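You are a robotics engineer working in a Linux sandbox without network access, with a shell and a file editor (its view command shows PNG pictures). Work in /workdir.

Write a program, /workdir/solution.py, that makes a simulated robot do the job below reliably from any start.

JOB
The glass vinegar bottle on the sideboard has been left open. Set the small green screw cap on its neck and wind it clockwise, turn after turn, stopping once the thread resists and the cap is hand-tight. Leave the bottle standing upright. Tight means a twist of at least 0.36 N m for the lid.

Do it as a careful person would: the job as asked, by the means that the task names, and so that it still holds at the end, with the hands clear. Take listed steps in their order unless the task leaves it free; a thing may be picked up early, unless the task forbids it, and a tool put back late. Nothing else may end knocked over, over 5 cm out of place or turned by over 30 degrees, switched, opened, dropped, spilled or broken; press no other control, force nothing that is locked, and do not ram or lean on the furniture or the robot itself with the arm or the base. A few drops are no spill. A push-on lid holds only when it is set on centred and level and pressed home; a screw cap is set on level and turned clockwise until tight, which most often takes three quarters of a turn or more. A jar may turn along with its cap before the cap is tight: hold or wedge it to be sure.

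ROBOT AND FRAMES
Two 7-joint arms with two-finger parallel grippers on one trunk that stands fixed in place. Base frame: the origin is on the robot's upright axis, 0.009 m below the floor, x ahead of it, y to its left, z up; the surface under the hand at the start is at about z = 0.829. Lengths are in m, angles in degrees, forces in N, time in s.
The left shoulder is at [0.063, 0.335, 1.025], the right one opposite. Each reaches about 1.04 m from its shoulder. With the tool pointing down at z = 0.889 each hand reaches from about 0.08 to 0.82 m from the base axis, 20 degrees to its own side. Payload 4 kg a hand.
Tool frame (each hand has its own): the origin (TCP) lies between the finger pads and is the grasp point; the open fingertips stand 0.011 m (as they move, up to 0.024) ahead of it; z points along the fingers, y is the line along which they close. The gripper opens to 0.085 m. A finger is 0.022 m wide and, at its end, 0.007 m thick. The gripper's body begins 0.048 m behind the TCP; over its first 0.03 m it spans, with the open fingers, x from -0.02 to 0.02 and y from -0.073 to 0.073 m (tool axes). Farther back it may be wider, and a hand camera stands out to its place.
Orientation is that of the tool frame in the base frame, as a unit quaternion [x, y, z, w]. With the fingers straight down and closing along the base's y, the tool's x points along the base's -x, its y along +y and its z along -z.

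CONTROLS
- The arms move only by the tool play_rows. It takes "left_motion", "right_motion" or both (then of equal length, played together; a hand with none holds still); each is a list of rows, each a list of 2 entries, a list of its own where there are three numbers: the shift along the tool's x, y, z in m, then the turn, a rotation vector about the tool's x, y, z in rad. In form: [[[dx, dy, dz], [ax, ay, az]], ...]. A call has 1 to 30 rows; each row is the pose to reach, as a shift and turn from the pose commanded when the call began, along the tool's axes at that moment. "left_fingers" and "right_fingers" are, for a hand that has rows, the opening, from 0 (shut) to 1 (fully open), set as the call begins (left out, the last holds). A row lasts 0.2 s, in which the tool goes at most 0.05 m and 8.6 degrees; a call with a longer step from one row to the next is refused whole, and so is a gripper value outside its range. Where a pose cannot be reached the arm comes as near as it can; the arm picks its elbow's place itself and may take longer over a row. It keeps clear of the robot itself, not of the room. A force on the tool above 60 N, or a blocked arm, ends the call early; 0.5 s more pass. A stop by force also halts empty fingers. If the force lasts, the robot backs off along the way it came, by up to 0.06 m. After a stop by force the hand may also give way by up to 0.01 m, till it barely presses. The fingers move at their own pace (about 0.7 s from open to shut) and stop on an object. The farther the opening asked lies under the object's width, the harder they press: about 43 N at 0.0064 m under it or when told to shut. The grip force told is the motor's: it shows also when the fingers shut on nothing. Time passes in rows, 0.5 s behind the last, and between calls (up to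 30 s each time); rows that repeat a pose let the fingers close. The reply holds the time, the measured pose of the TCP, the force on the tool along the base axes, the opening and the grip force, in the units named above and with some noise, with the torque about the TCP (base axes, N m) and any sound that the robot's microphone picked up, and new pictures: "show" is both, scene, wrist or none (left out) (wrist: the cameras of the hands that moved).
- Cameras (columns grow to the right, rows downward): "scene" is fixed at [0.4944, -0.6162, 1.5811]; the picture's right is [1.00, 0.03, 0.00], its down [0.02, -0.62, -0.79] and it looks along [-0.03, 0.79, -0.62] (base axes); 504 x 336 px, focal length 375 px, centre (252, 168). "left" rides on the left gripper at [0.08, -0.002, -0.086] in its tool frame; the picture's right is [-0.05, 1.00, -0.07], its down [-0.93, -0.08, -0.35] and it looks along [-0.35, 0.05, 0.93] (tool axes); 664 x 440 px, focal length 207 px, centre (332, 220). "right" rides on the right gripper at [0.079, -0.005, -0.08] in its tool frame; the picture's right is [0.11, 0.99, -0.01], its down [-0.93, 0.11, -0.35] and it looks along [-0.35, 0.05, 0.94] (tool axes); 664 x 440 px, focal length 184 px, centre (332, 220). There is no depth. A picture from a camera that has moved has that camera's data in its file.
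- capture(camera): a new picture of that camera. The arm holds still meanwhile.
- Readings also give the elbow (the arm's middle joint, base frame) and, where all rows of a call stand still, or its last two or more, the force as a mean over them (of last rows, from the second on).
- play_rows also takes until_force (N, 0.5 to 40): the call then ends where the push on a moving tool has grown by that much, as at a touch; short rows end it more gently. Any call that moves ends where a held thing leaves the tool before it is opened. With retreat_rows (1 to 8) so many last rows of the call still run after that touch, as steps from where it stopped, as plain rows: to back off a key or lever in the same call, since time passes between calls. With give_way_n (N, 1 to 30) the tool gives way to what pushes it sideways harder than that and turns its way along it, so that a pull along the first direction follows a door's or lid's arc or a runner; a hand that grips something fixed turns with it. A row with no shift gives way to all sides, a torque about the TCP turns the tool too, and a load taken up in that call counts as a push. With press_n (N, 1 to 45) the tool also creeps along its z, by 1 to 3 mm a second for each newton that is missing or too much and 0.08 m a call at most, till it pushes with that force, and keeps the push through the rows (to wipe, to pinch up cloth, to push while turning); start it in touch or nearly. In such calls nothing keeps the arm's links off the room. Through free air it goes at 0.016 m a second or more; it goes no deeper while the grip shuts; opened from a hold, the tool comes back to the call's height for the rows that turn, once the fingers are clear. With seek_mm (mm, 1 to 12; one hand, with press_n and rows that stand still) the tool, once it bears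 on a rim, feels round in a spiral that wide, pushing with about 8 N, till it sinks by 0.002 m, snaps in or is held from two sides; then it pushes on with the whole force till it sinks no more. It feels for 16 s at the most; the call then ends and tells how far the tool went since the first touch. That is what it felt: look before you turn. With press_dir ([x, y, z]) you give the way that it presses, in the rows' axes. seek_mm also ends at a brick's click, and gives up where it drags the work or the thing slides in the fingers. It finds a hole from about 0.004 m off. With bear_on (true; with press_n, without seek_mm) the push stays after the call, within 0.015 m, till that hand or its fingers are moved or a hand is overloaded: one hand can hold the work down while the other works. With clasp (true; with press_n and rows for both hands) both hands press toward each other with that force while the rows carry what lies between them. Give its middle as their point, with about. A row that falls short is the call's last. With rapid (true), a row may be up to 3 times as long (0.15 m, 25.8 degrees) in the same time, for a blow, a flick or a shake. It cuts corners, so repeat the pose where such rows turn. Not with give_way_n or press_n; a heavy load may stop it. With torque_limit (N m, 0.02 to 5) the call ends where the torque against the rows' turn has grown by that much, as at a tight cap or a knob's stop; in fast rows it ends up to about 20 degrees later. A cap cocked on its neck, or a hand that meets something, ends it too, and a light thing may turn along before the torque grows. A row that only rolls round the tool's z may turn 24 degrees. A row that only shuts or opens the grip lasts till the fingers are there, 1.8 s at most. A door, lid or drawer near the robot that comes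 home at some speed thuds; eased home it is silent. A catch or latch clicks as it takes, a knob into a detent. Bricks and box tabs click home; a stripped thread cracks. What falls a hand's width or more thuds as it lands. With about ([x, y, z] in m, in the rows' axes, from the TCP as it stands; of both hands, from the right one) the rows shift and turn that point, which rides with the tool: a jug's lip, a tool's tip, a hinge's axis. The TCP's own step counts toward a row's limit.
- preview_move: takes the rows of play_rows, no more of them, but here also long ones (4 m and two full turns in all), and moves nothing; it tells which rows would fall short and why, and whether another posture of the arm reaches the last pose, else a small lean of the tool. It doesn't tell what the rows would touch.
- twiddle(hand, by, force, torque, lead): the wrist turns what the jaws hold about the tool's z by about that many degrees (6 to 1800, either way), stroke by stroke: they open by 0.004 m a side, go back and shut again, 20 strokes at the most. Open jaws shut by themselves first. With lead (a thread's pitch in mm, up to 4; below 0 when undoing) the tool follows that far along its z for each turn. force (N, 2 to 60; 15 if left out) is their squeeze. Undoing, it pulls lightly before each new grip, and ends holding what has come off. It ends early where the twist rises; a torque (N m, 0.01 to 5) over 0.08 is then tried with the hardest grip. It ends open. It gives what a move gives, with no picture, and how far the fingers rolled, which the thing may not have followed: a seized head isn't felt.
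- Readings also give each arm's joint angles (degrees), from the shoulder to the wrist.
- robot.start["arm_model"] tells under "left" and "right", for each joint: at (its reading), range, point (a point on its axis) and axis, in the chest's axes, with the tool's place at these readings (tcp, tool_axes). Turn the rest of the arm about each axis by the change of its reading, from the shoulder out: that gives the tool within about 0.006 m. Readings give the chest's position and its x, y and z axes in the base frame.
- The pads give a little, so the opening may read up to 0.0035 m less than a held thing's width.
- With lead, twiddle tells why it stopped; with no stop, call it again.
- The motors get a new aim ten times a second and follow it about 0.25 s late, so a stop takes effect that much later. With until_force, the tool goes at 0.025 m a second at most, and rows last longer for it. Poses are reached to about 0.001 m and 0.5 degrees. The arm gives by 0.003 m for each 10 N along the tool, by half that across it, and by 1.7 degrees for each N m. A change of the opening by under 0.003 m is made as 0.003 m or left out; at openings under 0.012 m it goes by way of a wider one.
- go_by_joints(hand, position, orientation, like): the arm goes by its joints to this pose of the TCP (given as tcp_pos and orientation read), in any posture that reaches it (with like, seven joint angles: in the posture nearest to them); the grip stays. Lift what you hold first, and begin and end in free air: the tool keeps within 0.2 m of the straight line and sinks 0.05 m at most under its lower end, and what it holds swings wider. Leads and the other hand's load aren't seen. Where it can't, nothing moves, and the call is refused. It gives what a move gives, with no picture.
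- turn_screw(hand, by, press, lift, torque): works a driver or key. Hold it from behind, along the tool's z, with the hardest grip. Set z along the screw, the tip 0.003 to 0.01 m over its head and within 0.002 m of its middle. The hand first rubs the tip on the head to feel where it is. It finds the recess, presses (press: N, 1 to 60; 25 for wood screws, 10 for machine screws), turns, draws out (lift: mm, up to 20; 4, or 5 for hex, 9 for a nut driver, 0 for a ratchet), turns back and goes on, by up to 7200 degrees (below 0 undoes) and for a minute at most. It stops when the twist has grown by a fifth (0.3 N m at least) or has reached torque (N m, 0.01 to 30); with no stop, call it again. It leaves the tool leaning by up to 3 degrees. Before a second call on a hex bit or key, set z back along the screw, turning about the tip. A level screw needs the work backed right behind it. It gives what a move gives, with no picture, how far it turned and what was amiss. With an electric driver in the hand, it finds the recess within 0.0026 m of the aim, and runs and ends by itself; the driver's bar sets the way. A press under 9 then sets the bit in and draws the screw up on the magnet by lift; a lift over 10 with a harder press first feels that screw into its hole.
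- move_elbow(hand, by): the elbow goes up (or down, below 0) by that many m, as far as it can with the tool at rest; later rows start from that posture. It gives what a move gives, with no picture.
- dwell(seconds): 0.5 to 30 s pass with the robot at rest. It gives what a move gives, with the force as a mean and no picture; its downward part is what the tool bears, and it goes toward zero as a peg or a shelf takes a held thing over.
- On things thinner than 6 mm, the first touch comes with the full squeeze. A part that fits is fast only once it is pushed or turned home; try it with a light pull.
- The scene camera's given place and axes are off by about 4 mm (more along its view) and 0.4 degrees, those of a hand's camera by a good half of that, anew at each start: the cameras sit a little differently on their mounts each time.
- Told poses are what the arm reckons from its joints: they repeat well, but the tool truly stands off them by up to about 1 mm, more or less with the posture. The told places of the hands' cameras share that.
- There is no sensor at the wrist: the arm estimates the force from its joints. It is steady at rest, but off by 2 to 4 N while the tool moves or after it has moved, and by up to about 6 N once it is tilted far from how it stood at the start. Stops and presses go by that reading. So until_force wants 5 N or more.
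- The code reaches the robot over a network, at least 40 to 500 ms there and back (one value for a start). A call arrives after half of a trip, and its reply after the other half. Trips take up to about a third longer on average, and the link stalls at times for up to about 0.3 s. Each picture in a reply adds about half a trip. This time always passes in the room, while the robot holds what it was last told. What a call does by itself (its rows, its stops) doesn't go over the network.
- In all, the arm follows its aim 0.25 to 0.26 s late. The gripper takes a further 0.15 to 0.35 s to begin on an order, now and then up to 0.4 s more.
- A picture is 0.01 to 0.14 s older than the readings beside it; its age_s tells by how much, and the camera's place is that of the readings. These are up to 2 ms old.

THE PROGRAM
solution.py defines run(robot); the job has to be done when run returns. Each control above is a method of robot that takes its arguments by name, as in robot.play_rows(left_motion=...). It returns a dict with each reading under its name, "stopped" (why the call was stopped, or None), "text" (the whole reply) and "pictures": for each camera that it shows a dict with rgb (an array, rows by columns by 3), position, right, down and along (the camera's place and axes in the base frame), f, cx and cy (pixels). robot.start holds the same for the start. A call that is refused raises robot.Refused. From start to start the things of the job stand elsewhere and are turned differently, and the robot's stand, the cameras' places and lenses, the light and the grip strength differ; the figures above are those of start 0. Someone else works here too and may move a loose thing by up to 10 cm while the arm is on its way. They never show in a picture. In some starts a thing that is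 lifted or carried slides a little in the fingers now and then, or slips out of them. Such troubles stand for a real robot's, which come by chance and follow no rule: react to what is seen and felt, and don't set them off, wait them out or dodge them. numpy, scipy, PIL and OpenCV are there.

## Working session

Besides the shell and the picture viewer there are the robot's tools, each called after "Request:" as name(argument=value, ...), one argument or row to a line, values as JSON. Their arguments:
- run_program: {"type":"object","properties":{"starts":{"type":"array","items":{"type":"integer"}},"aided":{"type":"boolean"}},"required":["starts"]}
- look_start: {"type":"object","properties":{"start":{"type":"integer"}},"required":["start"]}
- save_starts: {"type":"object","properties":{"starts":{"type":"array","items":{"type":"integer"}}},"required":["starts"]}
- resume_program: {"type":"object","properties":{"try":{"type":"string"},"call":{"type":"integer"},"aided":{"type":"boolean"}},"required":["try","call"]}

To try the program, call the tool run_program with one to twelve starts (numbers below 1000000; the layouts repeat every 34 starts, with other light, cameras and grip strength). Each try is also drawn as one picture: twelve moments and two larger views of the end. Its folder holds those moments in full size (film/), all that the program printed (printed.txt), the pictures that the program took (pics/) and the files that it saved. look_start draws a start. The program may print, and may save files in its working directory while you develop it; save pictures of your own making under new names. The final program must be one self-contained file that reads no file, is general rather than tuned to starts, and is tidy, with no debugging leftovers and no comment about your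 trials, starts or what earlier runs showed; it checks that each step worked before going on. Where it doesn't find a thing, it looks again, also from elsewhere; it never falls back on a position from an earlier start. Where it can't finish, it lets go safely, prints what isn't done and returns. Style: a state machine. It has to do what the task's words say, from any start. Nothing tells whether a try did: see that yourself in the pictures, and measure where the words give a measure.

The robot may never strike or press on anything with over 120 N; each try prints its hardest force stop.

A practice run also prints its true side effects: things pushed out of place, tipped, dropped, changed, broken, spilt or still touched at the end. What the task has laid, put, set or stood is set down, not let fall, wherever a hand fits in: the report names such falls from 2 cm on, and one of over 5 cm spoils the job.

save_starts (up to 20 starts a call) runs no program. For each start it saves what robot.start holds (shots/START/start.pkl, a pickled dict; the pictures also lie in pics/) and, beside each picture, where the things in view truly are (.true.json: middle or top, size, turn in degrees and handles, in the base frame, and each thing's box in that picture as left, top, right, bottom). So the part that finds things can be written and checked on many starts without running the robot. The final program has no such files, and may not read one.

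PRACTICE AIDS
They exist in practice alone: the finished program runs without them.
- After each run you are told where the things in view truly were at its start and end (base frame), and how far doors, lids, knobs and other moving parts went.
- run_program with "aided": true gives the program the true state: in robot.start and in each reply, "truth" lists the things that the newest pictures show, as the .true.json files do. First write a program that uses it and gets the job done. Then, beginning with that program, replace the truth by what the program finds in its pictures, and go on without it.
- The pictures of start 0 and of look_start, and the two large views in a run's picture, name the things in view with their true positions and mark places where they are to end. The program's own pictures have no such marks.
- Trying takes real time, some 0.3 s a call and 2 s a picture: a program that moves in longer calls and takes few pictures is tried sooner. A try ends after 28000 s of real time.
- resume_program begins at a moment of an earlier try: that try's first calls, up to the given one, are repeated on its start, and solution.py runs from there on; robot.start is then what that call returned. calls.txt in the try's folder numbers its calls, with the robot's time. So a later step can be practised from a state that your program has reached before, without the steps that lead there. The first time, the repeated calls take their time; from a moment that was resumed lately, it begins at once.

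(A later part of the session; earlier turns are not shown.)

View /workdir/dev/m1.png

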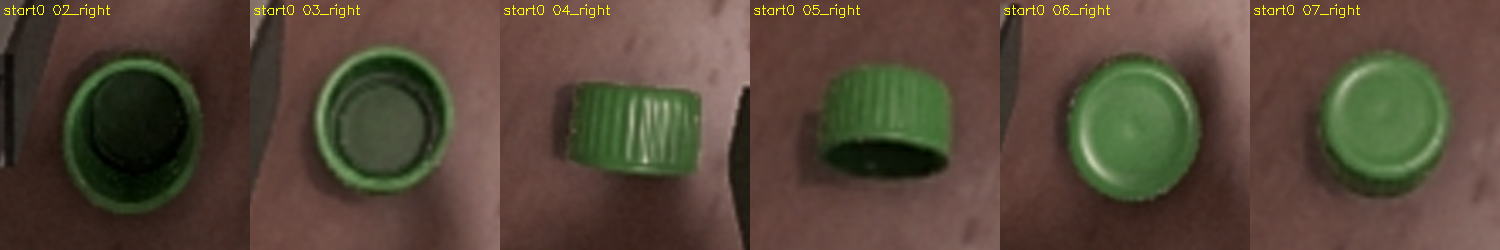

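```bash
cd /workdir && ls && cat mk.sh && wc -l src/* && cat src/p0_head.py src/p1_arm.py
```

```text
__pycache__
dev
mk.sh
pics
runs
shots
solution.py
src
start0
#!/bin/sh
cd /workdir && cat src/p*.py "$@" > solution.py && python3 -m py_compile solution.py && wc -l solution.py
  101 src/p0_head.py
   88 src/p1_arm.py
  279 src/p2_vision.py
  185 src/p3_plan.py
  165 src/p4_body.py
   64 src/p5_scene.py
  280 src/p6_job.py
 1162 total
"""Screw the green cap onto the vinegar bottle.

One hand holds the bottle while the other sets the cap on and winds it tight. Where the two
hands cannot both work at the bottle, it is first moved along the sideboard and put back
afterwards. Places are in the robot's base frame, lengths in m, angles in degrees.
"""
from collections import namedtuple
from enum import Enum, auto

import cv2
import numpy as np
from scipy.optimize import least_squares
from scipy.sparse.csgraph import dijkstra
from scipy.spatial.transform import Rotation

HANDS = ("left", "right")
OTHER = {"left": "right", "right": "left"}
UP = np.array([0.0, 0.0, 1.0])
ANY_WAY, SIDEWAYS = np.eye(3), np.eye(3)[:2]

# The shapes of the things.
CAP_RADIUS, CAP_HEIGHT = 0.0158, 0.018
CAP_PROFILE = ((-0.009, 0.0158), (0.005, 0.0158), (0.009, 0.0135))
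BOTTLE_RADIUS, BOTTLE_HEIGHT = 0.033, 0.233
BOTTLE_PROFILE = ((0.0, 0.13, 0.145, 0.155, 0.17, 0.188, 0.2, 0.233),
                  (0.033, 0.033, 0.031, 0.028, 0.0215, 0.0145, 0.013, 0.013))
COLLAR_RADIUS, COLLAR_HEIGHT = 0.0145, 0.215
CAPPED_HEIGHT = 0.229
TOP_SIZE = (1.29, 0.418)
TOP_HEIGHTS = (0.78, 0.87)
BOX_SIZE, BOX_HEIGHT = (0.329, 0.229), 0.125
BOWL_RADIUS, BOWL_HEIGHT = 0.075, 0.068


class Setback(Exception):
    """A step did not work; the message says what was seen or felt."""


# ---------------------------------------------------------------- geometry

def level(heading):
    """The level unit vector (or vectors) of a heading."""
    angle = np.radians(heading)
    return np.stack([np.cos(angle), np.sin(angle), np.zeros_like(angle)], -1)


def heading_of(vector):
    return np.degrees(np.arctan2(vector[..., 1], vector[..., 0]))


def wrapped(angle):
    return (angle + 180.0) % 360.0 - 180.0


def length(vector):
    return np.linalg.norm(vector, axis=-1)


def unit(vector):
    return vector / (length(vector)[..., None] + 1e-12)


def attitude(heading, pitch):
    """Tool axes (as columns): fingers along the heading and pitched down, camera on top."""
    ahead, angle = level(heading), np.radians(pitch)[..., None]
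    z = ahead * np.cos(angle) - UP * np.sin(angle)
    x = ahead * np.sin(angle) + UP * np.cos(angle)
    return np.stack([x, np.cross(z, x), z], -1)


def tool_heading(axes):
    return float(wrapped(heading_of(axes[:, 1]) + 90.0))


def turn_between(first, second):
    """The rotation vector from the first axes to the second, told in the first."""
    return Rotation.from_matrix(first.T @ second).as_rotvec()


def lattice(centre, reach, step):
    """The points of a grid round a centre; reach is its half size along x, y and z."""
    spans = [np.arange(-round(r / step), round(r / step) + 1) * step for r in reach]
    return centre + np.stack(np.meshgrid(*spans, indexing="ij"), -1).reshape(-1, 3)


class Slab(namedtuple("Slab", "centre heading size")):
    """A level rectangle."""

    def local(self, points):
        return (points - self.centre) @ np.stack([level(self.heading), level(self.heading + 90), UP], -1)

    def outside(self, points):
        """How far points lie outside it as seen from above; below zero within."""
        beyond = np.abs(self.local(points)[..., :2]) - np.array(self.size) / 2
        return length(np.maximum(beyond, 0)) + np.minimum(beyond.max(-1), 0)

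    def spots(self, margin, step):
        grid = lattice(np.zeros(3), (self.size[0] / 2 - margin, self.size[1] / 2 - margin, 0), step)
        return self.centre + grid @ np.stack([level(self.heading), level(self.heading + 90), UP])


# ---------------------------------------------------------------- the arms' shape and joints

FULL_OPENING, PAD_WIDTH, PAD_THICKNESS = 0.085, 0.022, 0.0065
UPPER_ARM, FOREARM, WRIST_TO_TCP = 0.421, 0.314, 0.31


def finger_tip(opening):
    """How far the finger tips stand ahead of the TCP."""
    return np.interp(opening, (0.0, 0.03, 0.055, FULL_OPENING), (0.024, 0.0225, 0.0195, 0.011))


def pad_depth(opening, pitch):
    """How far the lowest corners of the pads lie below the TCP."""
    return finger_tip(opening) * np.sin(np.radians(pitch)) + PAD_WIDTH / 2 * np.abs(np.cos(np.radians(pitch)))


def hand_balls(opening):
    """Balls (x, y, z, radius in the tool frame) that cover a hand with its camera and wrist."""
    half, tip = opening / 2, finger_tip(opening)
    finger = [(0, half + 0.005, tip - 0.009, 0.010), (0, half + 0.007, tip - 0.026, 0.011),
              (0, half + 0.018, tip - 0.050, 0.018), (0, 0.042 + 0.3 * half, -0.068, 0.021)]
    mirrored = [(x, -y, z, radius) for x, y, z, radius in finger]
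    body = [(0, 0, -0.072, 0.028), (-0.036, 0, -0.097, 0.024), (0, 0, -0.115, 0.041), (0, 0, -0.155, 0.041),
            (0, 0, -0.195, 0.041), (0, 0, -0.235, 0.042), (0, 0, -0.275, 0.05), (0, 0, -0.31, 0.058),
            (0.085, 0, -0.097, 0.022), (0.055, 0.026, -0.147, 0.025), (0.055, -0.026, -0.147, 0.025)]
    return np.array(finger + mirrored + body)


def arm_balls(tcp, axes, elbow, opening):
    """Centres and radii of balls that cover hand and forearm; poses may come as arrays."""
    hand = hand_balls(opening)
    centres = tcp[..., None, :] + hand[:, :3] @ np.swapaxes(axes, -1, -2)
    wrist = (tcp - WRIST_TO_TCP * axes[..., 2])[..., None, :]
    forearm = wrist + np.linspace(0.2, 1, 5)[:, None] * (elbow[..., None, :] - wrist)
    return np.concatenate([centres, forearm], -2), np.r_[hand[:, 3], 0.05, 0.05, 0.055, 0.06, 0.075]


class Chain:
    """The kinematics of one arm."""

    def __init__(self, model, chest):
        self.at, self.limits = np.array(model["at"]), np.array(model["range"])
        self.points, self.axes = np.array(model["point"]) + chest, unit(np.array(model["axis"]))
        self.tcp = np.array(model["tcp"]) + chest
        self.tool = Rotation.from_matrix(np.array(model["tool_axes"]).T).as_matrix()
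        self.shoulder = np.r_[self.points[0, :2], self.points[1, 2]]

    def forward(self, joints):
        """TCP, tool axes, joint points and joint axes at these joint angles."""
        turn, shift, points, axes = np.eye(3), np.zeros(3), [], []
        turns = Rotation.from_rotvec(self.axes * np.radians(joints - self.at)[:, None]).as_matrix()
        for point, axis, own in zip(self.points, self.axes, turns):
            points.append(turn @ point + shift)
            axes.append(turn @ axis)
            shift, turn = shift + turn @ (point - own @ point), turn @ own
        return turn @ self.tcp + shift, turn @ self.tool, np.array(points), np.array(axes)

    def raised_elbow(self, tcp, axes):
        """Where the elbow is when it points up, and the reach (m) that the pose leaves to spare."""
        span = tcp - WRIST_TO_TCP * axes[..., 2] - self.shoulder
        distance, along = length(span)[..., None], unit(span)
        foot = (distance ** 2 + UPPER_ARM ** 2 - FOREARM ** 2) / (2 * distance)
        rise = np.sqrt(np.maximum(UPPER_ARM ** 2 - foot ** 2, 0))
        elbow = foot * along + rise * unit(UP - along * along[..., 2:])
        bend = np.degrees(np.arccos(np.clip(np.sum(unit(span - elbow) * axes[..., 2], -1), -1, 1)))
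        spare = np.minimum(UPPER_ARM + FOREARM - 0.008 - distance[..., 0], length(span[..., :2]) - 0.15)
        spare = np.minimum(spare, np.minimum(distance[..., 0] - 0.29, (108 - bend) * 0.002))
        return self.shoulder + elbow, spare

    def joints_for(self, tcp, axes):
        """The joint angles for a pose, with the elbow up and the wrist least wound."""
        azimuth = heading_of(tcp - WRIST_TO_TCP * axes[:, 2] - self.shoulder)
        free, found = [0, 1, 3, 4, 5, 6], []
        for twist, bend in ((0, 35), (0, -35), (80, 35), (80, -35)):
            joints = np.array([azimuth * self.axes[0, 2], 25, 0, 80, twist, bend, -twist], float)
            for _ in range(60):
                at, tool, points, spins = self.forward(joints)
                miss = np.r_[tcp - at, 0.3 * tool @ turn_between(tool, axes)]
                if length(miss) < 2e-4:
                    break
                slope = np.vstack([np.cross(spins, at - points).T, 0.3 * spins.T])[:, free]
                step = np.degrees(np.linalg.solve(slope.T @ slope + 1e-4 * np.eye(6), slope.T @ miss))
                joints[free] += step * min(1.0, 20 / np.abs(step).max())
                joints = np.clip(wrapped(joints), *self.limits.T)
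            found.append((max(length(miss), 1e-3) * 1e5 + abs(joints[4]) + abs(joints[6]), joints))
        return min(found, key=lambda entry: entry[0])[1]
```

```bash
cd /workdir && cat src/p2_vision.py
```

```text
# ---------------------------------------------------------------- seeing

def blurred(image, sigma):
    return cv2.GaussianBlur(image, (0, 0), sigma)


def edge_field(shades, floor):
    """Edge directions as doubled-angle vectors, near unit length where the contrast tops the floor."""
    across = cv2.Sobel(shades, cv2.CV_32F, 1, 0, scale=0.125)
    down = cv2.Sobel(shades, cv2.CV_32F, 0, 1, scale=0.125)
    xx, yy, xy = (across * across).mean(-1), (down * down).mean(-1), (across * down).mean(-1)
    return np.stack([yy - xx, -2 * xy], -1) / (xx + yy + floor ** 2)[..., None]


def doubled(direction):
    x, y = np.moveaxis(unit(direction), -1, 0)
    return np.stack([x * x - y * y, 2 * x * y], -1)


class View:
    """A picture with its camera, its colour and edge maps, and the part that the arms leave open."""

    def __init__(self, picture, arms):
        self.origin = np.array(picture["position"], float)
        self.axes = np.array([picture["right"], picture["down"], picture["along"]], float)
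        self.focal, self.middle = picture["f"], np.array([picture["cx"], picture["cy"]]) - 0.5
        self.shades = np.log(blurred(np.asarray(picture["rgb"], np.float32), 0.7) + 12)
        self.open = np.ones(self.shades.shape[:2], np.float32)
        for centres, radii in arms:
            for pixel, depth, radius in zip(self.pixels(centres), self.depth(centres), radii):
                if depth > 1.2 * radius:
                    cv2.circle(self.open, tuple(int(v) for v in pixel), int(1.1 * self.focal * radius / depth), 0, -1)
        red, green, blue = np.moveaxis(self.shades, -1, 0)
        self.green = green - np.maximum(red, blue)
        self.blue = np.clip((blue - np.maximum(red, green - 0.15) - 0.1) / 0.25, 0, 1)
        self.orange = np.clip(np.minimum(red - green - 0.35, red - blue - 0.8) / 0.2, 0, 1)
        self.bright = self.shades.mean(-1)
        tint = green - 0.75 * red - 0.25 * blue
        self.green_line = np.minimum(cv2.morphologyEx(tint, cv2.MORPH_TOPHAT, np.ones((9, 9))) / 0.2, 1.5)
        self.edges = edge_field(self.shades, 0.02)

    def depth(self, points):
        return (points - self.origin) @ self.axes[2]

    def pixels(self, points):
        local = (points - self.origin) @ self.axes.T
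        flat = local[..., :2] / np.maximum(local[..., 2:], 1e-4)
        return np.clip(self.middle + self.focal * flat, -9999, 9999)

    def sight(self, pixel):
        return np.r_[(pixel - self.middle) / self.focal, 1.0] @ self.axes

    def at_height(self, pixel, heights):
        sight = self.sight(pixel)
        return self.origin + np.multiply.outer((heights - self.origin[2]) / sight[2], sight)

    def read(self, image, points):
        """A map's values where a table (n by m) of points shows; zero off the picture."""
        return cv2.remap(image, self.pixels(points).astype(np.float32), None, cv2.INTER_LINEAR)

    def edge_along(self, points, tangents):
        direction = doubled(self.pixels(points + 0.002 * tangents) - self.pixels(points))
        return np.sum(self.read(self.edges, points) * direction, -1)


def evidence(views, cue, doubt=0.7):
    """The mean of a cue over the views that show it; cue(view) gives (points, values), n by m each."""
    total, weight = 0.0, doubt
    for view in views:
        points, values = cue(view)
        shown = view.read(view.open, points)
        total, weight = total + (values * shown).mean(-1), weight + shown.mean(-1)
    return total / weight


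def peak(score, spots, reach, step):
    """The middle of a score's highest peak among spots, taken on a finer grid, and its height."""
    spots = lattice(spots[score(spots).argmax()], reach, step)
    values = score(spots)
    weights = np.maximum(values - 0.9 * values.max(), 0) + 1e-12
    return weights @ spots / weights.sum(), float(values.max())


def pad_edges():
    """Points on the outline of the fully open pads as their own camera sees them, and its tangents."""
    half, tip, inner, outer = PAD_WIDTH / 2, 0.0095, FULL_OPENING / 2, FULL_OPENING / 2 + PAD_THICKNESS
    corners = np.array([(-half, inner, tip - 0.03), (-half, inner, tip), (half, inner, tip),
                        (half, outer, tip), (half, outer, tip - 0.03)])
    points = np.linspace(corners[:-1], corners[1:], 9)[1:-1].reshape(-1, 3)
    tangents = np.tile(unit(np.diff(corners, axis=0)), (7, 1))
    return [np.concatenate([each, each * (1, -1, 1)]) for each in (points, tangents)]


def camera_error(views, poses):
    """How far (tool axes) a hand's camera is told from where it sits, judged by its open pads."""
    points, tangents = pad_edges()

    def score(errors):
        return np.mean([view.edge_along(tcp + (errors[:, None] + points) @ axes.T, tangents @ axes.T).mean(-1)
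                        for view, (tcp, axes) in zip(views, poses)], 0)
    errors = lattice(np.zeros(3), (0.008, 0.008, 0.018), 0.001) @ views[0].axes @ poses[0][1]
    return peak(score, errors, (0.003, 0.002, 0.005), 0.0004)


def green_patches(view):
    """The outlines (pixels) of the clearly green patches of a view."""
    outlines, _ = cv2.findContours((view.green > 0.14).astype(np.uint8), cv2.RETR_EXTERNAL, cv2.CHAIN_APPROX_NONE)
    return [outline[:, 0].astype(float) for outline in outlines if len(outline) >= 6]


def cap_score(views, centres):
    """High where the views show a green spot of the cap's size with no green round it."""
    def cue(view):
        sight = unit(centres - view.origin)
        side = unit(np.cross(sight, view.axes[1]))
        ring = level(np.arange(0, 360, 30))
        spokes = ring[:, :1] * side[:, None] + ring[:, 1:2] * np.cross(sight, side)[:, None]
        green = np.clip((view.green - 0.06) / 0.14, 0, 1)
        inner, outer = centres[:, None] + 0.008 * spokes, centres[:, None] + 0.026 * spokes
        return inner, view.read(green, inner) - 2 * view.read(green, outer)
    return evidence(views, cue)


def find_cap(views, top_heights):
    """The middle of the cap, lying on a top of one of these heights, and its score."""
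    heights = np.asarray(top_heights) + CAP_HEIGHT / 2
    spots = [view.at_height(patch.mean(0), heights) for view in views for patch in green_patches(view)]
    if not spots:
        return None, 0.0
    reach = (0.014, 0.014, 0.014 if len(heights) > 1 else 0)
    return peak(lambda centres: cap_score(views, centres), np.concatenate(spots), reach, 0.002)


def cap_rims(centre, axis):
    """Points round the cap; its axis points to its closed end."""
    side = unit(np.cross(axis, (0.6, 0.8, 0.0) if abs(axis[2]) > 0.5 else UP))
    ring = level(np.arange(0, 360, 6))[:, :2] @ np.stack([side, np.cross(axis, side)])
    return centre + np.concatenate([radius * ring + height * axis for height, radius in CAP_PROFILE])


COMPASS = level(np.arange(0, 360, 10))[:, :2]


def cap_outline(view, centre, axis):
    """The points (pixels) of the cap's outline that lie farthest in each compass direction."""
    pixels = view.pixels(cap_rims(centre, axis))
    return pixels[(pixels @ COMPASS.T).argmax(0)]


def green_border(view, outline, reach):
    """The points within reach (pixels) of an outline where the green ends, and how clearly it does."""
    rays = outline[:, None] + np.linspace(-reach, reach, 40)[:, None] * COMPASS[:, None]
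    green = cv2.remap(view.green, rays.astype(np.float32), None, cv2.INTER_CUBIC)
    fall = np.maximum(-np.gradient(green, axis=1), 1e-4)[..., None] ** 3
    within, beyond = green[:, :10].mean(1), green[:, -10:].mean(1)
    return (fall * rays).sum(1) / fall.sum(1), np.clip((within - beyond) / 0.3, 0, 1) * (within > 0)


def fit_cap(views, centre, shifts, axis=UP, turns=()):
    """Fit the cap's outline to the views, shifting it along and turning it about the given vectors.

    Tells its middle, its axis and the mean misfit in m.
    """
    shifts, turns = np.reshape(shifts, (-1, 3)), np.reshape(turns, (-1, 3))
    scales = [view.depth(centre) / view.focal for view in views]

    def placed(moves):
        turn = Rotation.from_rotvec(moves[len(shifts):] @ turns / CAP_RADIUS)
        return centre + moves[:len(shifts)] @ shifts, turn.apply(axis)

    def misfits(moves, borders):
        gaps = []
        for view, scale, (border, clear) in zip(views, scales, borders):
            gap = np.sum((cap_outline(view, *placed(moves)) - border) * COMPASS, -1) * scale
            gaps.append(clear * (gap - 0.7 * np.average(gap, weights=clear + 1e-6)))
        return np.concatenate([*gaps, 0.05 * moves])

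    moves = np.zeros(len(shifts) + len(turns))
    for reach in (0.009, 0.005, 0.002):
        borders = [green_border(view, cap_outline(view, *placed(moves)), max(reach / scale, 3))
                   for view, scale in zip(views, scales)]
        fit = least_squares(misfits, moves, args=(borders,), loss="soft_l1", f_scale=3e-4, x_scale=1e-3, gtol=None)
        moves = fit.x
    clear = sum(clear.sum() for _, clear in borders)
    return *placed(moves), np.abs(fit.fun).sum() / clear if clear > len(COMPASS) / 4 else np.inf


def find_slab(views, middle, size, reach, turn_step, dark):
    """The level rectangle of a given size, at the height of middle, that the views outline best."""
    step = 0.005
    count = 2 * round(reach / step) + 1
    plane = lattice(middle, (reach, reach, 0), step).reshape(count, count, 3).swapaxes(0, 1)
    field, weight = 0.0, 1.0
    for view in views:
        shown = cv2.erode(view.read(view.open, plane), np.ones((5, 5)))[..., None]
        shades = view.read(view.shades, plane)
        slope = np.stack(np.gradient(blurred(shades.mean(-1), 1.5))[::-1], -1)
        slope /= length(slope)[..., None] + 0.03
        field, weight = field + np.dstack([edge_field(shades, 0.03), slope]) * shown, weight + shown
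    field = blurred((field / weight).astype(np.float32), 0.8)
    long, short = (int(round(side / step / 2)) for side in size)
    best = (-np.inf, None)
    for heading in np.arange(0, 180, turn_step):
        warp = cv2.getRotationMatrix2D((count // 2, count // 2), float(heading), 1.0)
        turned = cv2.warpAffine(field, warp, (count, count))
        along, across = level(heading)[:2], level(heading + 90)[:2]
        edge, total = turned[..., :2] @ doubled(along), 0.0
        for sign in (1, -1):
            sides = cv2.blur(edge + sign * dark * turned[..., 2:] @ across, (2 * long, 1))
            ends = cv2.blur(-edge + sign * dark * turned[..., 2:] @ along, (1, 2 * short))
            total = total + 0.3 * np.roll(sides, -sign * short, 0) + 0.2 * np.roll(ends, -sign * long, 1)
        total = total[short:-short, long:-long]
        row, column = np.unravel_index(total.argmax(), total.shape)
        if total[row, column] > best[0]:
            offset = (column + long - count // 2) * level(heading) + (row + short - count // 2) * level(heading + 90)
            best = (float(total[row, column]), Slab(middle + step * offset, float(heading), size))
    return best[1], best[0]


def collar_score(views, feet):
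    """High where the views show the green collar on the neck of a bottle standing at these feet."""
    def cue(view):
        spokes = level(heading_of(view.origin - feet)[:, None] + np.linspace(-110, 110, 15))
        points = feet[:, None] + COLLAR_HEIGHT * UP + COLLAR_RADIUS * spokes
        beside = points + 0.006 * spokes - 0.006 * UP
        return points, (view.read(view.green_line, points) - 0.5 * view.read(view.green_line, beside)
                        - view.read(view.blue, points))
    return evidence(views, cue)


def flank_score(views, feet):
    """High where the views show the two flanks of a bottle standing at these feet."""
    heights = np.tile(np.linspace(0.02, 0.23, 12), 2)
    widths = np.interp(heights, *BOTTLE_PROFILE) * np.repeat([1, -1], 12)
    slopes = (np.interp(heights + 0.001, *BOTTLE_PROFILE) * np.repeat([1, -1], 12) - widths) / 0.001

    def cue(view):
        side = level(heading_of(view.origin - feet) + 90)[:, None]
        points = feet[:, None] + heights[:, None] * UP + widths[:, None] * side
        return points, view.edge_along(points, UP + slopes[:, None] * side)
    return evidence(views, cue)


def open_bottle_score(views, feet):
    return np.sqrt(np.maximum(collar_score(views, feet), 0) * np.maximum(flank_score(views, feet), 0))


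def capped_bottle_score(views, feet):
    return np.sqrt(np.maximum(cap_score(views, feet + CAPPED_HEIGHT * UP), 0) * np.maximum(flank_score(views, feet), 0))


def colour_score(views, feet, colour, heights):
    """High where an upright thing standing at these feet shows a colour at these heights."""
    points = feet[:, None] + np.concatenate([height * UP + 0.009 * level(np.arange(0, 360, 60)) for height in heights])
    return evidence(views, lambda view: (points, view.read(getattr(view, colour), points)), doubt=1.5)


def water_bottle_score(views, feet):
    return colour_score(views, feet, "blue", [0.21])


def spray_bottle_score(views, feet):
    return colour_score(views, feet, "orange", [0.02, 0.06, 0.1, 0.13, 0.16])


def bowl_score(views, feet):
    """High where the views show a round rim that is bright within."""
    spokes = level(np.arange(0, 360, 20))
    rim = feet[:, None] + BOWL_HEIGHT * UP + BOWL_RADIUS * spokes

    def cue(view):
        step = view.read(view.bright, rim - 0.008 * spokes) - view.read(view.bright, rim + 0.008 * spokes)
        return rim + 0.008 * spokes, np.clip(step / 0.5, -1, 1)
    return evidence(views, cue, doubt=1.5)


def locate(score, views, spots):
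    """The foot of a thing among spots on the top, and its score."""
    return peak(lambda feet: score(views, feet), spots, (0.02, 0.02, 0), 0.001)
```

```bash
cd /workdir && cat src/p3_plan.py src/p4_body.py
```

```text
# ---------------------------------------------------------------- planning

CAP_OPENING = 0.05
HEADINGS = np.arange(-110.0, 111.0, 5.0)
CAP_PITCHES = np.array([30.0, 37.0, 45.0, 55.0, 65.0, 75.0])
BOTTLE_GRIPS = np.array([(20.0, 0.075), (20.0, 0.095), (20.0, 0.115), (10.0, 0.095), (10.0, 0.115)])
STROKE_STEPS = 9
LEAST_ROOM, FAIR_ROOM, AMPLE_ROOM = 0.004, 0.016, 0.03
BOTTLE_TIERS = ((BOTTLE_RADIUS, 0.15), (0.024, 0.178), (0.017, 0.24))

Grip = namedtuple("Grip", "hand heading pitch height")
Work = namedtuple("Work", "room pick hold stroke")
Shift = namedtuple("Shift", "room source take target leave")


def cap_pose(foot, heading, pitch):
    """The pose that has the lowest corners of the pads on the sides of a cap, just above its foot."""
    corner = finger_tip(2 * CAP_RADIUS) * np.cos(np.radians(pitch)) - PAD_WIDTH / 2 * np.sin(np.radians(pitch))
    height, back = pad_depth(2 * CAP_RADIUS, pitch) + 0.0018, np.maximum(corner - 0.002, -0.003)
    return foot + height[..., None] * UP - back[..., None] * level(heading), attitude(heading, pitch)


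def bottle_pose(foot, heading, pitch, height):
    return foot + np.asarray(height)[..., None] * UP, attitude(heading, pitch)


def post_distance(points, foot, radius, height):
    aside, above = length((points - foot)[..., :2]) - radius, points[..., 2] - foot[2] - height
    return np.hypot(np.maximum(aside, 0), np.maximum(above, 0)) + np.minimum(np.maximum(aside, above), 0)


def bottle_posts(foot):
    return [(foot, radius, height) for radius, height in BOTTLE_TIERS]


class Room:
    """The sideboard's top, the walls at it and the things on it that are to be left alone."""

    def __init__(self, chains, top, box, posts):
        self.chains, self.top, self.box, self.posts = chains, top, box, posts
        self.walls = []
        for quarter, gap in enumerate((0.04, 0.005, 0.04, 0.005)):
            outward = level(top.heading + 90 * quarter)
            edge = top.centre @ outward + top.size[quarter % 2] / 2
            if all(chain.shoulder @ outward < edge - 0.1 for chain in chains.values()):
                self.walls.append((outward, edge + gap))

    def clearance(self, centres, radii, posts=()):
        """The least gap between a set of balls and the surroundings; fingers may touch the top."""
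        gaps = [edge - centres @ outward for outward, edge in self.walls]
        gaps += [post_distance(centres, *post) for post in [*self.posts, *posts]]
        gaps.append(centres[..., 2] - self.top.centre[2] + AMPLE_ROOM)
        if self.box is not None:
            aside, above = self.box.outside(centres), centres[..., 2] - self.box.centre[2]
            gaps.append(np.where((aside > 0) & (above > 0), np.hypot(aside, above), np.maximum(aside, above)))
        return (np.min(gaps, 0) - radii).min(-1)

    def leeway(self, hand, tcp, axes, opening, posts=(), approach=()):
        """The room (gap or spare reach) that poses leave, also when shifted by each approach offset."""
        least = np.inf
        for offset in (0.0, *approach):
            elbow, spare = self.chains[hand].raised_elbow(tcp + offset, axes)
            gap = self.clearance(*arm_balls(tcp + offset, axes, elbow, opening), posts)
            least = np.minimum(least, np.minimum(gap, spare + 0.01))
        return least

    def bottle_leeway(self, hand, foot):
        """The room for taking the bottle, by grip and heading."""
        tcp, axes = bottle_pose(foot, HEADINGS, BOTTLE_GRIPS[:, :1], BOTTLE_GRIPS[:, 1:])
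        return self.leeway(hand, tcp, axes, FULL_OPENING, approach=[-back * axes[..., 2] for back in (0.04, 0.08)])

    def pick_leeway(self, hand, cap_foot, bottle_foot):
        """The room for picking up the cap, by pitch and heading."""
        tcp, axes = cap_pose(cap_foot, HEADINGS, CAP_PITCHES[:, None])
        return self.leeway(hand, tcp, axes, CAP_OPENING, bottle_posts(bottle_foot), [0.03 * UP])


def gaps_between_hands():
    """The gap between holding and winding hand, by bottle grip, cap pitch and difference of headings."""
    def balls(pose, opening):
        hand = hand_balls(opening)
        return pose[0][..., None, :] + hand[:, :3] @ np.swapaxes(pose[1], -1, -2), hand[:, 3]
    low, low_radii = balls(bottle_pose(np.zeros(3), 0.0, *BOTTLE_GRIPS.T), 2 * BOTTLE_RADIUS)
    high, high_radii = balls(cap_pose(0.219 * UP, HEADINGS - HEADINGS[0], CAP_PITCHES[:, None]), CAP_OPENING)
    gaps = length(low[:, None, None, :, None] - high[None, :, :, None]) - low_radii[:, None] - high_radii
    return gaps.min((-1, -2))


HAND_GAPS = gaps_between_hands()


def merit(*rooms):
    """Ranks choices by their tightest room first, and by the other rooms next."""
    rooms = np.minimum(np.broadcast_arrays(*rooms), AMPLE_ROOM)
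    return rooms.min(0) + 0.2 * rooms.mean(0)


def slant(room, hand, foot):
    """A small cost, by heading, for hands that point askew to their arm."""
    return 3e-5 * np.abs(HEADINGS - heading_of(foot - room.chains[hand].shoulder))


def plan_work(room, bottle_foot, cap_foot=None, held=None):
    """The best way to cap a bottle at this foot. The cap lies at cap_foot, is held, or sits on the neck."""
    best, index = (-np.inf, None), np.arange(len(HEADINGS))
    for winder in (held.hand,) if held else HANDS:
        holder = OTHER[winder]
        hold = room.bottle_leeway(holder, bottle_foot)
        tcp, axes = cap_pose(bottle_foot + BOTTLE_HEIGHT * UP, HEADINGS, CAP_PITCHES[:, None])
        wind = room.leeway(winder, tcp, axes, CAP_OPENING)
        pick = np.ones_like(wind) if cap_foot is None else room.pick_leeway(winder, cap_foot, bottle_foot)
        if held:
            pick[CAP_PITCHES != held.pitch] = -1.0
        apart = (index[:, None] - index) * (1 if winder == "left" else -1)
        between = np.where(apart >= 0, HAND_GAPS[:, :, np.abs(apart)], -1.0)
        free = np.minimum(between, wind[:, None])  # by grip, pitch, holding heading, winding heading
        stroke = np.lib.stride_tricks.sliding_window_view(free, STROKE_STEPS + 1, -1).min(-1)
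        rooms = np.broadcast_arrays(stroke, hold[:, None, :, None], pick.max(-1)[:, None, None])
        value = (merit(*rooms) - 1e-4 * np.abs(CAP_PITCHES - 55)[:, None, None]
                 - slant(room, holder, bottle_foot)[:, None]
                 - slant(room, winder, bottle_foot)[STROKE_STEPS // 2:][:stroke.shape[-1]])
        choice = grip, pitch, heading, first = np.unravel_index(value.argmax(), value.shape)
        if value[choice] > best[0]:
            lying = bottle_foot if cap_foot is None else cap_foot
            pick_heading = HEADINGS[(merit(pick[pitch]) - slant(room, winder, lying)).argmax()]
            best = (value[choice], Work(min(each[choice] for each in rooms),
                                        Grip(winder, pick_heading, CAP_PITCHES[pitch], 0.0),
                                        Grip(holder, HEADINGS[heading], *BOTTLE_GRIPS[grip]),
                                        (HEADINGS[first + STROKE_STEPS], HEADINGS[first])))
    return best[1]


def plan_shift(room, source, target, cap_foot=None, turn=None):
    """The best way to move the bottle straight along the top, if asked with a given turn."""
    line = np.linspace(source, target, 16)[1:] + 0.01 * UP
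    posts = [] if cap_foot is None else [(cap_foot, CAP_RADIUS, CAP_HEIGHT)]
    lane = room.clearance(line[:, None] + 0.025 * UP, BOTTLE_RADIUS)
    lane = min([lane.min() if lane.argmin() not in (0, len(line) - 1) else max(lane.min(), FAIR_ROOM)]
               + [post_distance(line, *post).min() - BOTTLE_RADIUS for post in posts])
    best, index = (-np.inf, None), np.arange(len(HEADINGS))
    turns = HEADINGS - HEADINGS[:, None]
    for hand in HANDS:
        take, leave = room.bottle_leeway(hand, source), room.bottle_leeway(hand, target)
        midway = room.bottle_leeway(hand, (source + target) / 2)[:, (index[:, None] + index) // 2]
        rooms = np.broadcast_arrays(take[:, :, None], leave[:, None], midway, lane)
        cost = 2e-5 * np.abs(turns) if turn is None else 1e-3 * np.maximum(np.abs(turns - turn) - 10, 0)
        value = merit(*rooms) - cost - slant(room, hand, source)[:, None] - slant(room, hand, target)
        value += 0.02 * BOTTLE_GRIPS[:, 1, None, None]
        choice = grip, first, last = np.unravel_index(value.argmax(), value.shape)
        if value[choice] > best[0]:
            best = (value[choice], Shift(min(each[choice] for each in rooms),
                                         source, Grip(hand, HEADINGS[first], *BOTTLE_GRIPS[grip]),
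                                         target, Grip(hand, HEADINGS[last], *BOTTLE_GRIPS[grip])))
    return best[1]


def plan_better_place(room, bottle_foot, cap_foot):
    """The shift of the bottle after which the hands have the most room to cap it, or None."""
    spots = room.top.spots(0.06, 0.03)
    reach = np.max([length((spots - chain.shoulder)[:, :2]) for chain in room.chains.values()], 0)
    spots = spots[(reach < 1.01) & (room.clearance(spots[:, None] + 0.05 * UP, BOTTLE_RADIUS) > AMPLE_ROOM)]
    best = (-np.inf, None)
    for spot in sorted(spots, key=lambda spot: length(spot - bottle_foot)):
        toll = 0.02 * length(spot - bottle_foot)
        if 0.025 - toll < best[0]:
            break
        shift = plan_shift(room, bottle_foot, spot, cap_foot)
        if shift.room - toll > best[0]:
            least = min(shift.room, plan_work(room, spot, cap_foot).room, 0.025)
            best = max(best, (least - toll, shift._replace(room=least)), key=lambda entry: entry[0])
    return best[1]



def plan_viewpoint(room, place):
    """The hand, and its pose above all the things, from which a place on the top is seen best."""
    distances, best = np.arange(0.12, 0.7, 0.04)[:, None], (-np.inf, None)
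    tcp = np.r_[place[:2], room.top.centre[2] + 0.32] - distances[..., None] * level(HEADINGS)
    axes = attitude(HEADINGS, np.full_like(distances, 45.0))
    for hand in HANDS:
        value = merit(room.leeway(hand, tcp, axes, FULL_OPENING) - 0.03) - 0.02 * distances - slant(room, hand, place)
        choice = np.unravel_index(value.argmax(), value.shape)
        best = max(best, (value[choice], (hand, (tcp[choice], axes[choice]))), key=lambda entry: entry[0])
    return best[1]


# ---------------------------------------------------------------- moving

ROW_STEP, ROW_TURN, ROWS_PER_CALL = 0.036, 7.0, 30
TRAVEL_ROOM, CRUISE_HEIGHT = 0.06, 0.31


def shifted(pose, offset):
    return pose[0] + offset, pose[1]


def backed(pose, distance):
    return shifted(pose, -distance * pose[1][:, 2])


def straight(first, last, step=ROW_STEP):
    """Poses along the straight way between two poses, a row apart."""
    turn = turn_between(first[1], last[1])
    count = int(max(length(last[0] - first[0]) / step, np.degrees(length(turn)) / ROW_TURN)) + 1
    return [(first[0] + part * (last[0] - first[0]), first[1] @ Rotation.from_rotvec(part * turn).as_matrix())
            for part in np.arange(1, count + 1) / count]


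def rest_pose(hand):
    side = 1.0 if hand == "left" else -1.0
    return np.array([0.45, 0.34 * side, 1.25]), attitude(8.0 * side, 45.0)


class Body:
    """The robot's arms and cameras, with the newest readings and the poses last commanded (aims)."""

    def __init__(self, robot):
        self.robot, self.readings = robot, dict(robot.start)
        chest = np.array(robot.start["chest position"])
        self.chains = {hand: Chain(robot.start["arm_model"][hand], chest) for hand in HANDS}
        self.aims = {hand: self.pose(hand) for hand in HANDS}

    def call(self, control, **arguments):
        try:
            reply = getattr(self.robot, control)(**arguments)
        except self.robot.Refused as refusal:
            raise Setback(f"{control} was refused: {refusal}") from refusal
        self.readings.update(reply)
        return reply

    def reading(self, hand, name):
        return np.array(self.readings[f"{hand}_{name}"], float)

    def pose(self, hand):
        return self.reading(hand, "tcp_pos"), Rotation.from_quat(self.reading(hand, "orientation")).as_matrix()

    def balls(self, hand):
        return arm_balls(*self.pose(hand), self.reading(hand, "elbow"), self.reading(hand, "width"))

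    def view(self, picture):
        return View(picture, [self.balls(hand) for hand in HANDS])

    def look(self, camera):
        return self.view(self.call("capture", camera=camera)["pictures"][camera])

    def play(self, hand, poses, **options):
        """Command poses, one a row; tell why the robot stopped early, if it did."""
        for first in range(0, len(poses), ROWS_PER_CALL):
            (tcp, axes), batch = self.aims[hand], poses[first:first + ROWS_PER_CALL]
            rows = [[((to - tcp) @ axes).tolist(), turn_between(axes, turned).tolist()] for to, turned in batch]
            stopped = self.call("play_rows", **{f"{hand}_motion": rows}, **options)["stopped"]
            self.aims[hand] = self.pose(hand) if stopped else batch[-1]
            if stopped:
                return stopped
        return None

    def feel(self, hand, poses):
        """Command poses that the springy arm may be held back from; tell the height it came to."""
        stopped = self.play(hand, poses)
        if stopped:
            raise Setback(f"the {hand} arm {stopped}")
        return self.pose(hand)[0][2]

    def follow(self, hand, poses, tolerance):
        """Go through poses in free air, and correct the last until it is met within the tolerance."""
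        goal = poses[-1]
        for _ in range(3):
            self.feel(hand, poses + [goal])
            tcp, axes = self.pose(hand)
            miss = max(length(goal[0] - tcp), 0.08 * length(turn_between(axes, goal[1])))
            if miss < tolerance:
                return
            self.aims[hand], poses = (tcp, axes), straight((tcp, axes), goal)
            if miss > 0.015:
                break
        if miss > tolerance + 0.002:
            raise Setback(f"the {hand} arm fell short by {1000 * miss:.0f} mm")

    def glide(self, hand, goal, step=0.02, tolerance=0.004):
        self.follow(hand, straight(self.aims[hand], goal, step), tolerance)

    def touch_down(self, hand, pose):
        """Go to a pose and on downward until the hand is held up; ease off and tell the height of the touch."""
        for depth in np.arange(0.003, 0.025, 0.003):
            goal = shifted(pose, -depth * UP)
            height = self.feel(hand, straight(self.aims[hand], goal, 0.005) + [goal])
            if height > goal[0][2] + 0.002:
                self.play(hand, [shifted(pose, (height + 0.002 - pose[0][2]) * UP)] * 3)
                return height
        raise Setback(f"the {hand} hand feels nothing under it")

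    def set_fingers(self, hand, opening):
        """Open or shut the fingers, and tell the width at which they came to rest."""
        self.play(hand, [self.aims[hand]], **{f"{hand}_fingers": opening / FULL_OPENING})
        for _ in range(4):
            width = float(self.reading(hand, "width"))
            if abs(width - opening) < 0.003 or self.reading(hand, "finger_force") > 15 and opening < width:
                break
            self.call("dwell", seconds=0.5)
        return float(self.reading(hand, "width"))

    def swing(self, hand, joints):
        """Go to a posture, joint by joint."""
        tcp, axes = self.chains[hand].forward(joints)[:2]
        stopped = self.call("go_by_joints", hand=hand, position=tcp.tolist(), like=joints.tolist(),
                            orientation=Rotation.from_matrix(axes).as_quat().tolist())["stopped"]
        self.aims[hand] = self.pose(hand)
        if stopped or length(self.aims[hand][0] - tcp) > 0.01:
            raise Setback(f"the {hand} arm {stopped or 'fell short'}")

    def travel(self, hand, goal, room, posts):
        """Go to a pose by a short way that keeps clear of the room, these posts and the other arm."""
        chain, opening = self.chains[hand], self.reading(hand, "width")
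        others, other_radii = self.balls(OTHER[hand])
        if len(straight(self.pose(hand), goal, 0.005)) == 1:
            return

        def gaps_along(first, last):
            frames = [chain.forward(joints) for joints in np.linspace(first, last, int(length(last - first) / 3) + 3)]
            tcp, axes, points, _ = map(np.array, zip(*frames))
            centres, radii = arm_balls(tcp, axes, points[:, 3], opening)
            to_arm = (length(centres[:, :, None] - others) - other_radii).min(-1)
            to_rest = (np.minimum(to_arm, centres[..., 2] - room.top.centre[2]) - radii).min(-1)
            return np.minimum(room.clearance(centres, radii, posts), to_rest), length(np.diff(centres, axis=0)).max(-1)

        def cost(first, last):
            gaps, steps = gaps_along(first, last)
            toll = 1 + 20 * np.maximum(1 - gaps / TRAVEL_ROOM, 0) ** 3 + 2e4 * np.maximum(least - gaps, 0)
            return 0.03 + steps @ (toll[1:] + toll[:-1]) / 2

        postures = [self.reading(hand, "joint angles"), chain.joints_for(*goal)]
        direct = gaps_along(*postures)[0]
        least, way = min(direct[0], direct[-1], FAIR_ROOM), [1]
        if direct.min() < min(direct[0], direct[-1], TRAVEL_ROOM) - 0.003:
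            stops = [rest_pose(hand)]
            for pose in (self.pose(hand), goal):
                rise = max(room.top.centre[2] + CRUISE_HEIGHT - pose[0][2], 0.06)
                stops += [shifted(pose, part * rise * UP - back * level(tool_heading(pose[1])))
                          for part, back in ((0.5, 0), (1, 0), (0.5, 0.06), (1, 0.1), (1.5, 0.05))]
            postures += [chain.joints_for(*stop) for stop in stops if chain.raised_elbow(*stop)[1] > 0]
            costs = [[cost(first, last) if i < j else 0 for j, last in enumerate(postures)]
                     for i, first in enumerate(postures)]
            before = dijkstra(np.array(costs), directed=False, indices=0, return_predecessors=True)[1]
            while before[way[0]] > 0:
                way.insert(0, before[way[0]])
        tightest = min(gaps_along(postures[i], postures[j])[0].min() for i, j in zip([0, *way], way))
        if tightest < min(least - 0.005, 0):
            raise Setback(f"there is no free way for the {hand} arm")
        for index in way:
            self.swing(hand, postures[index])
```

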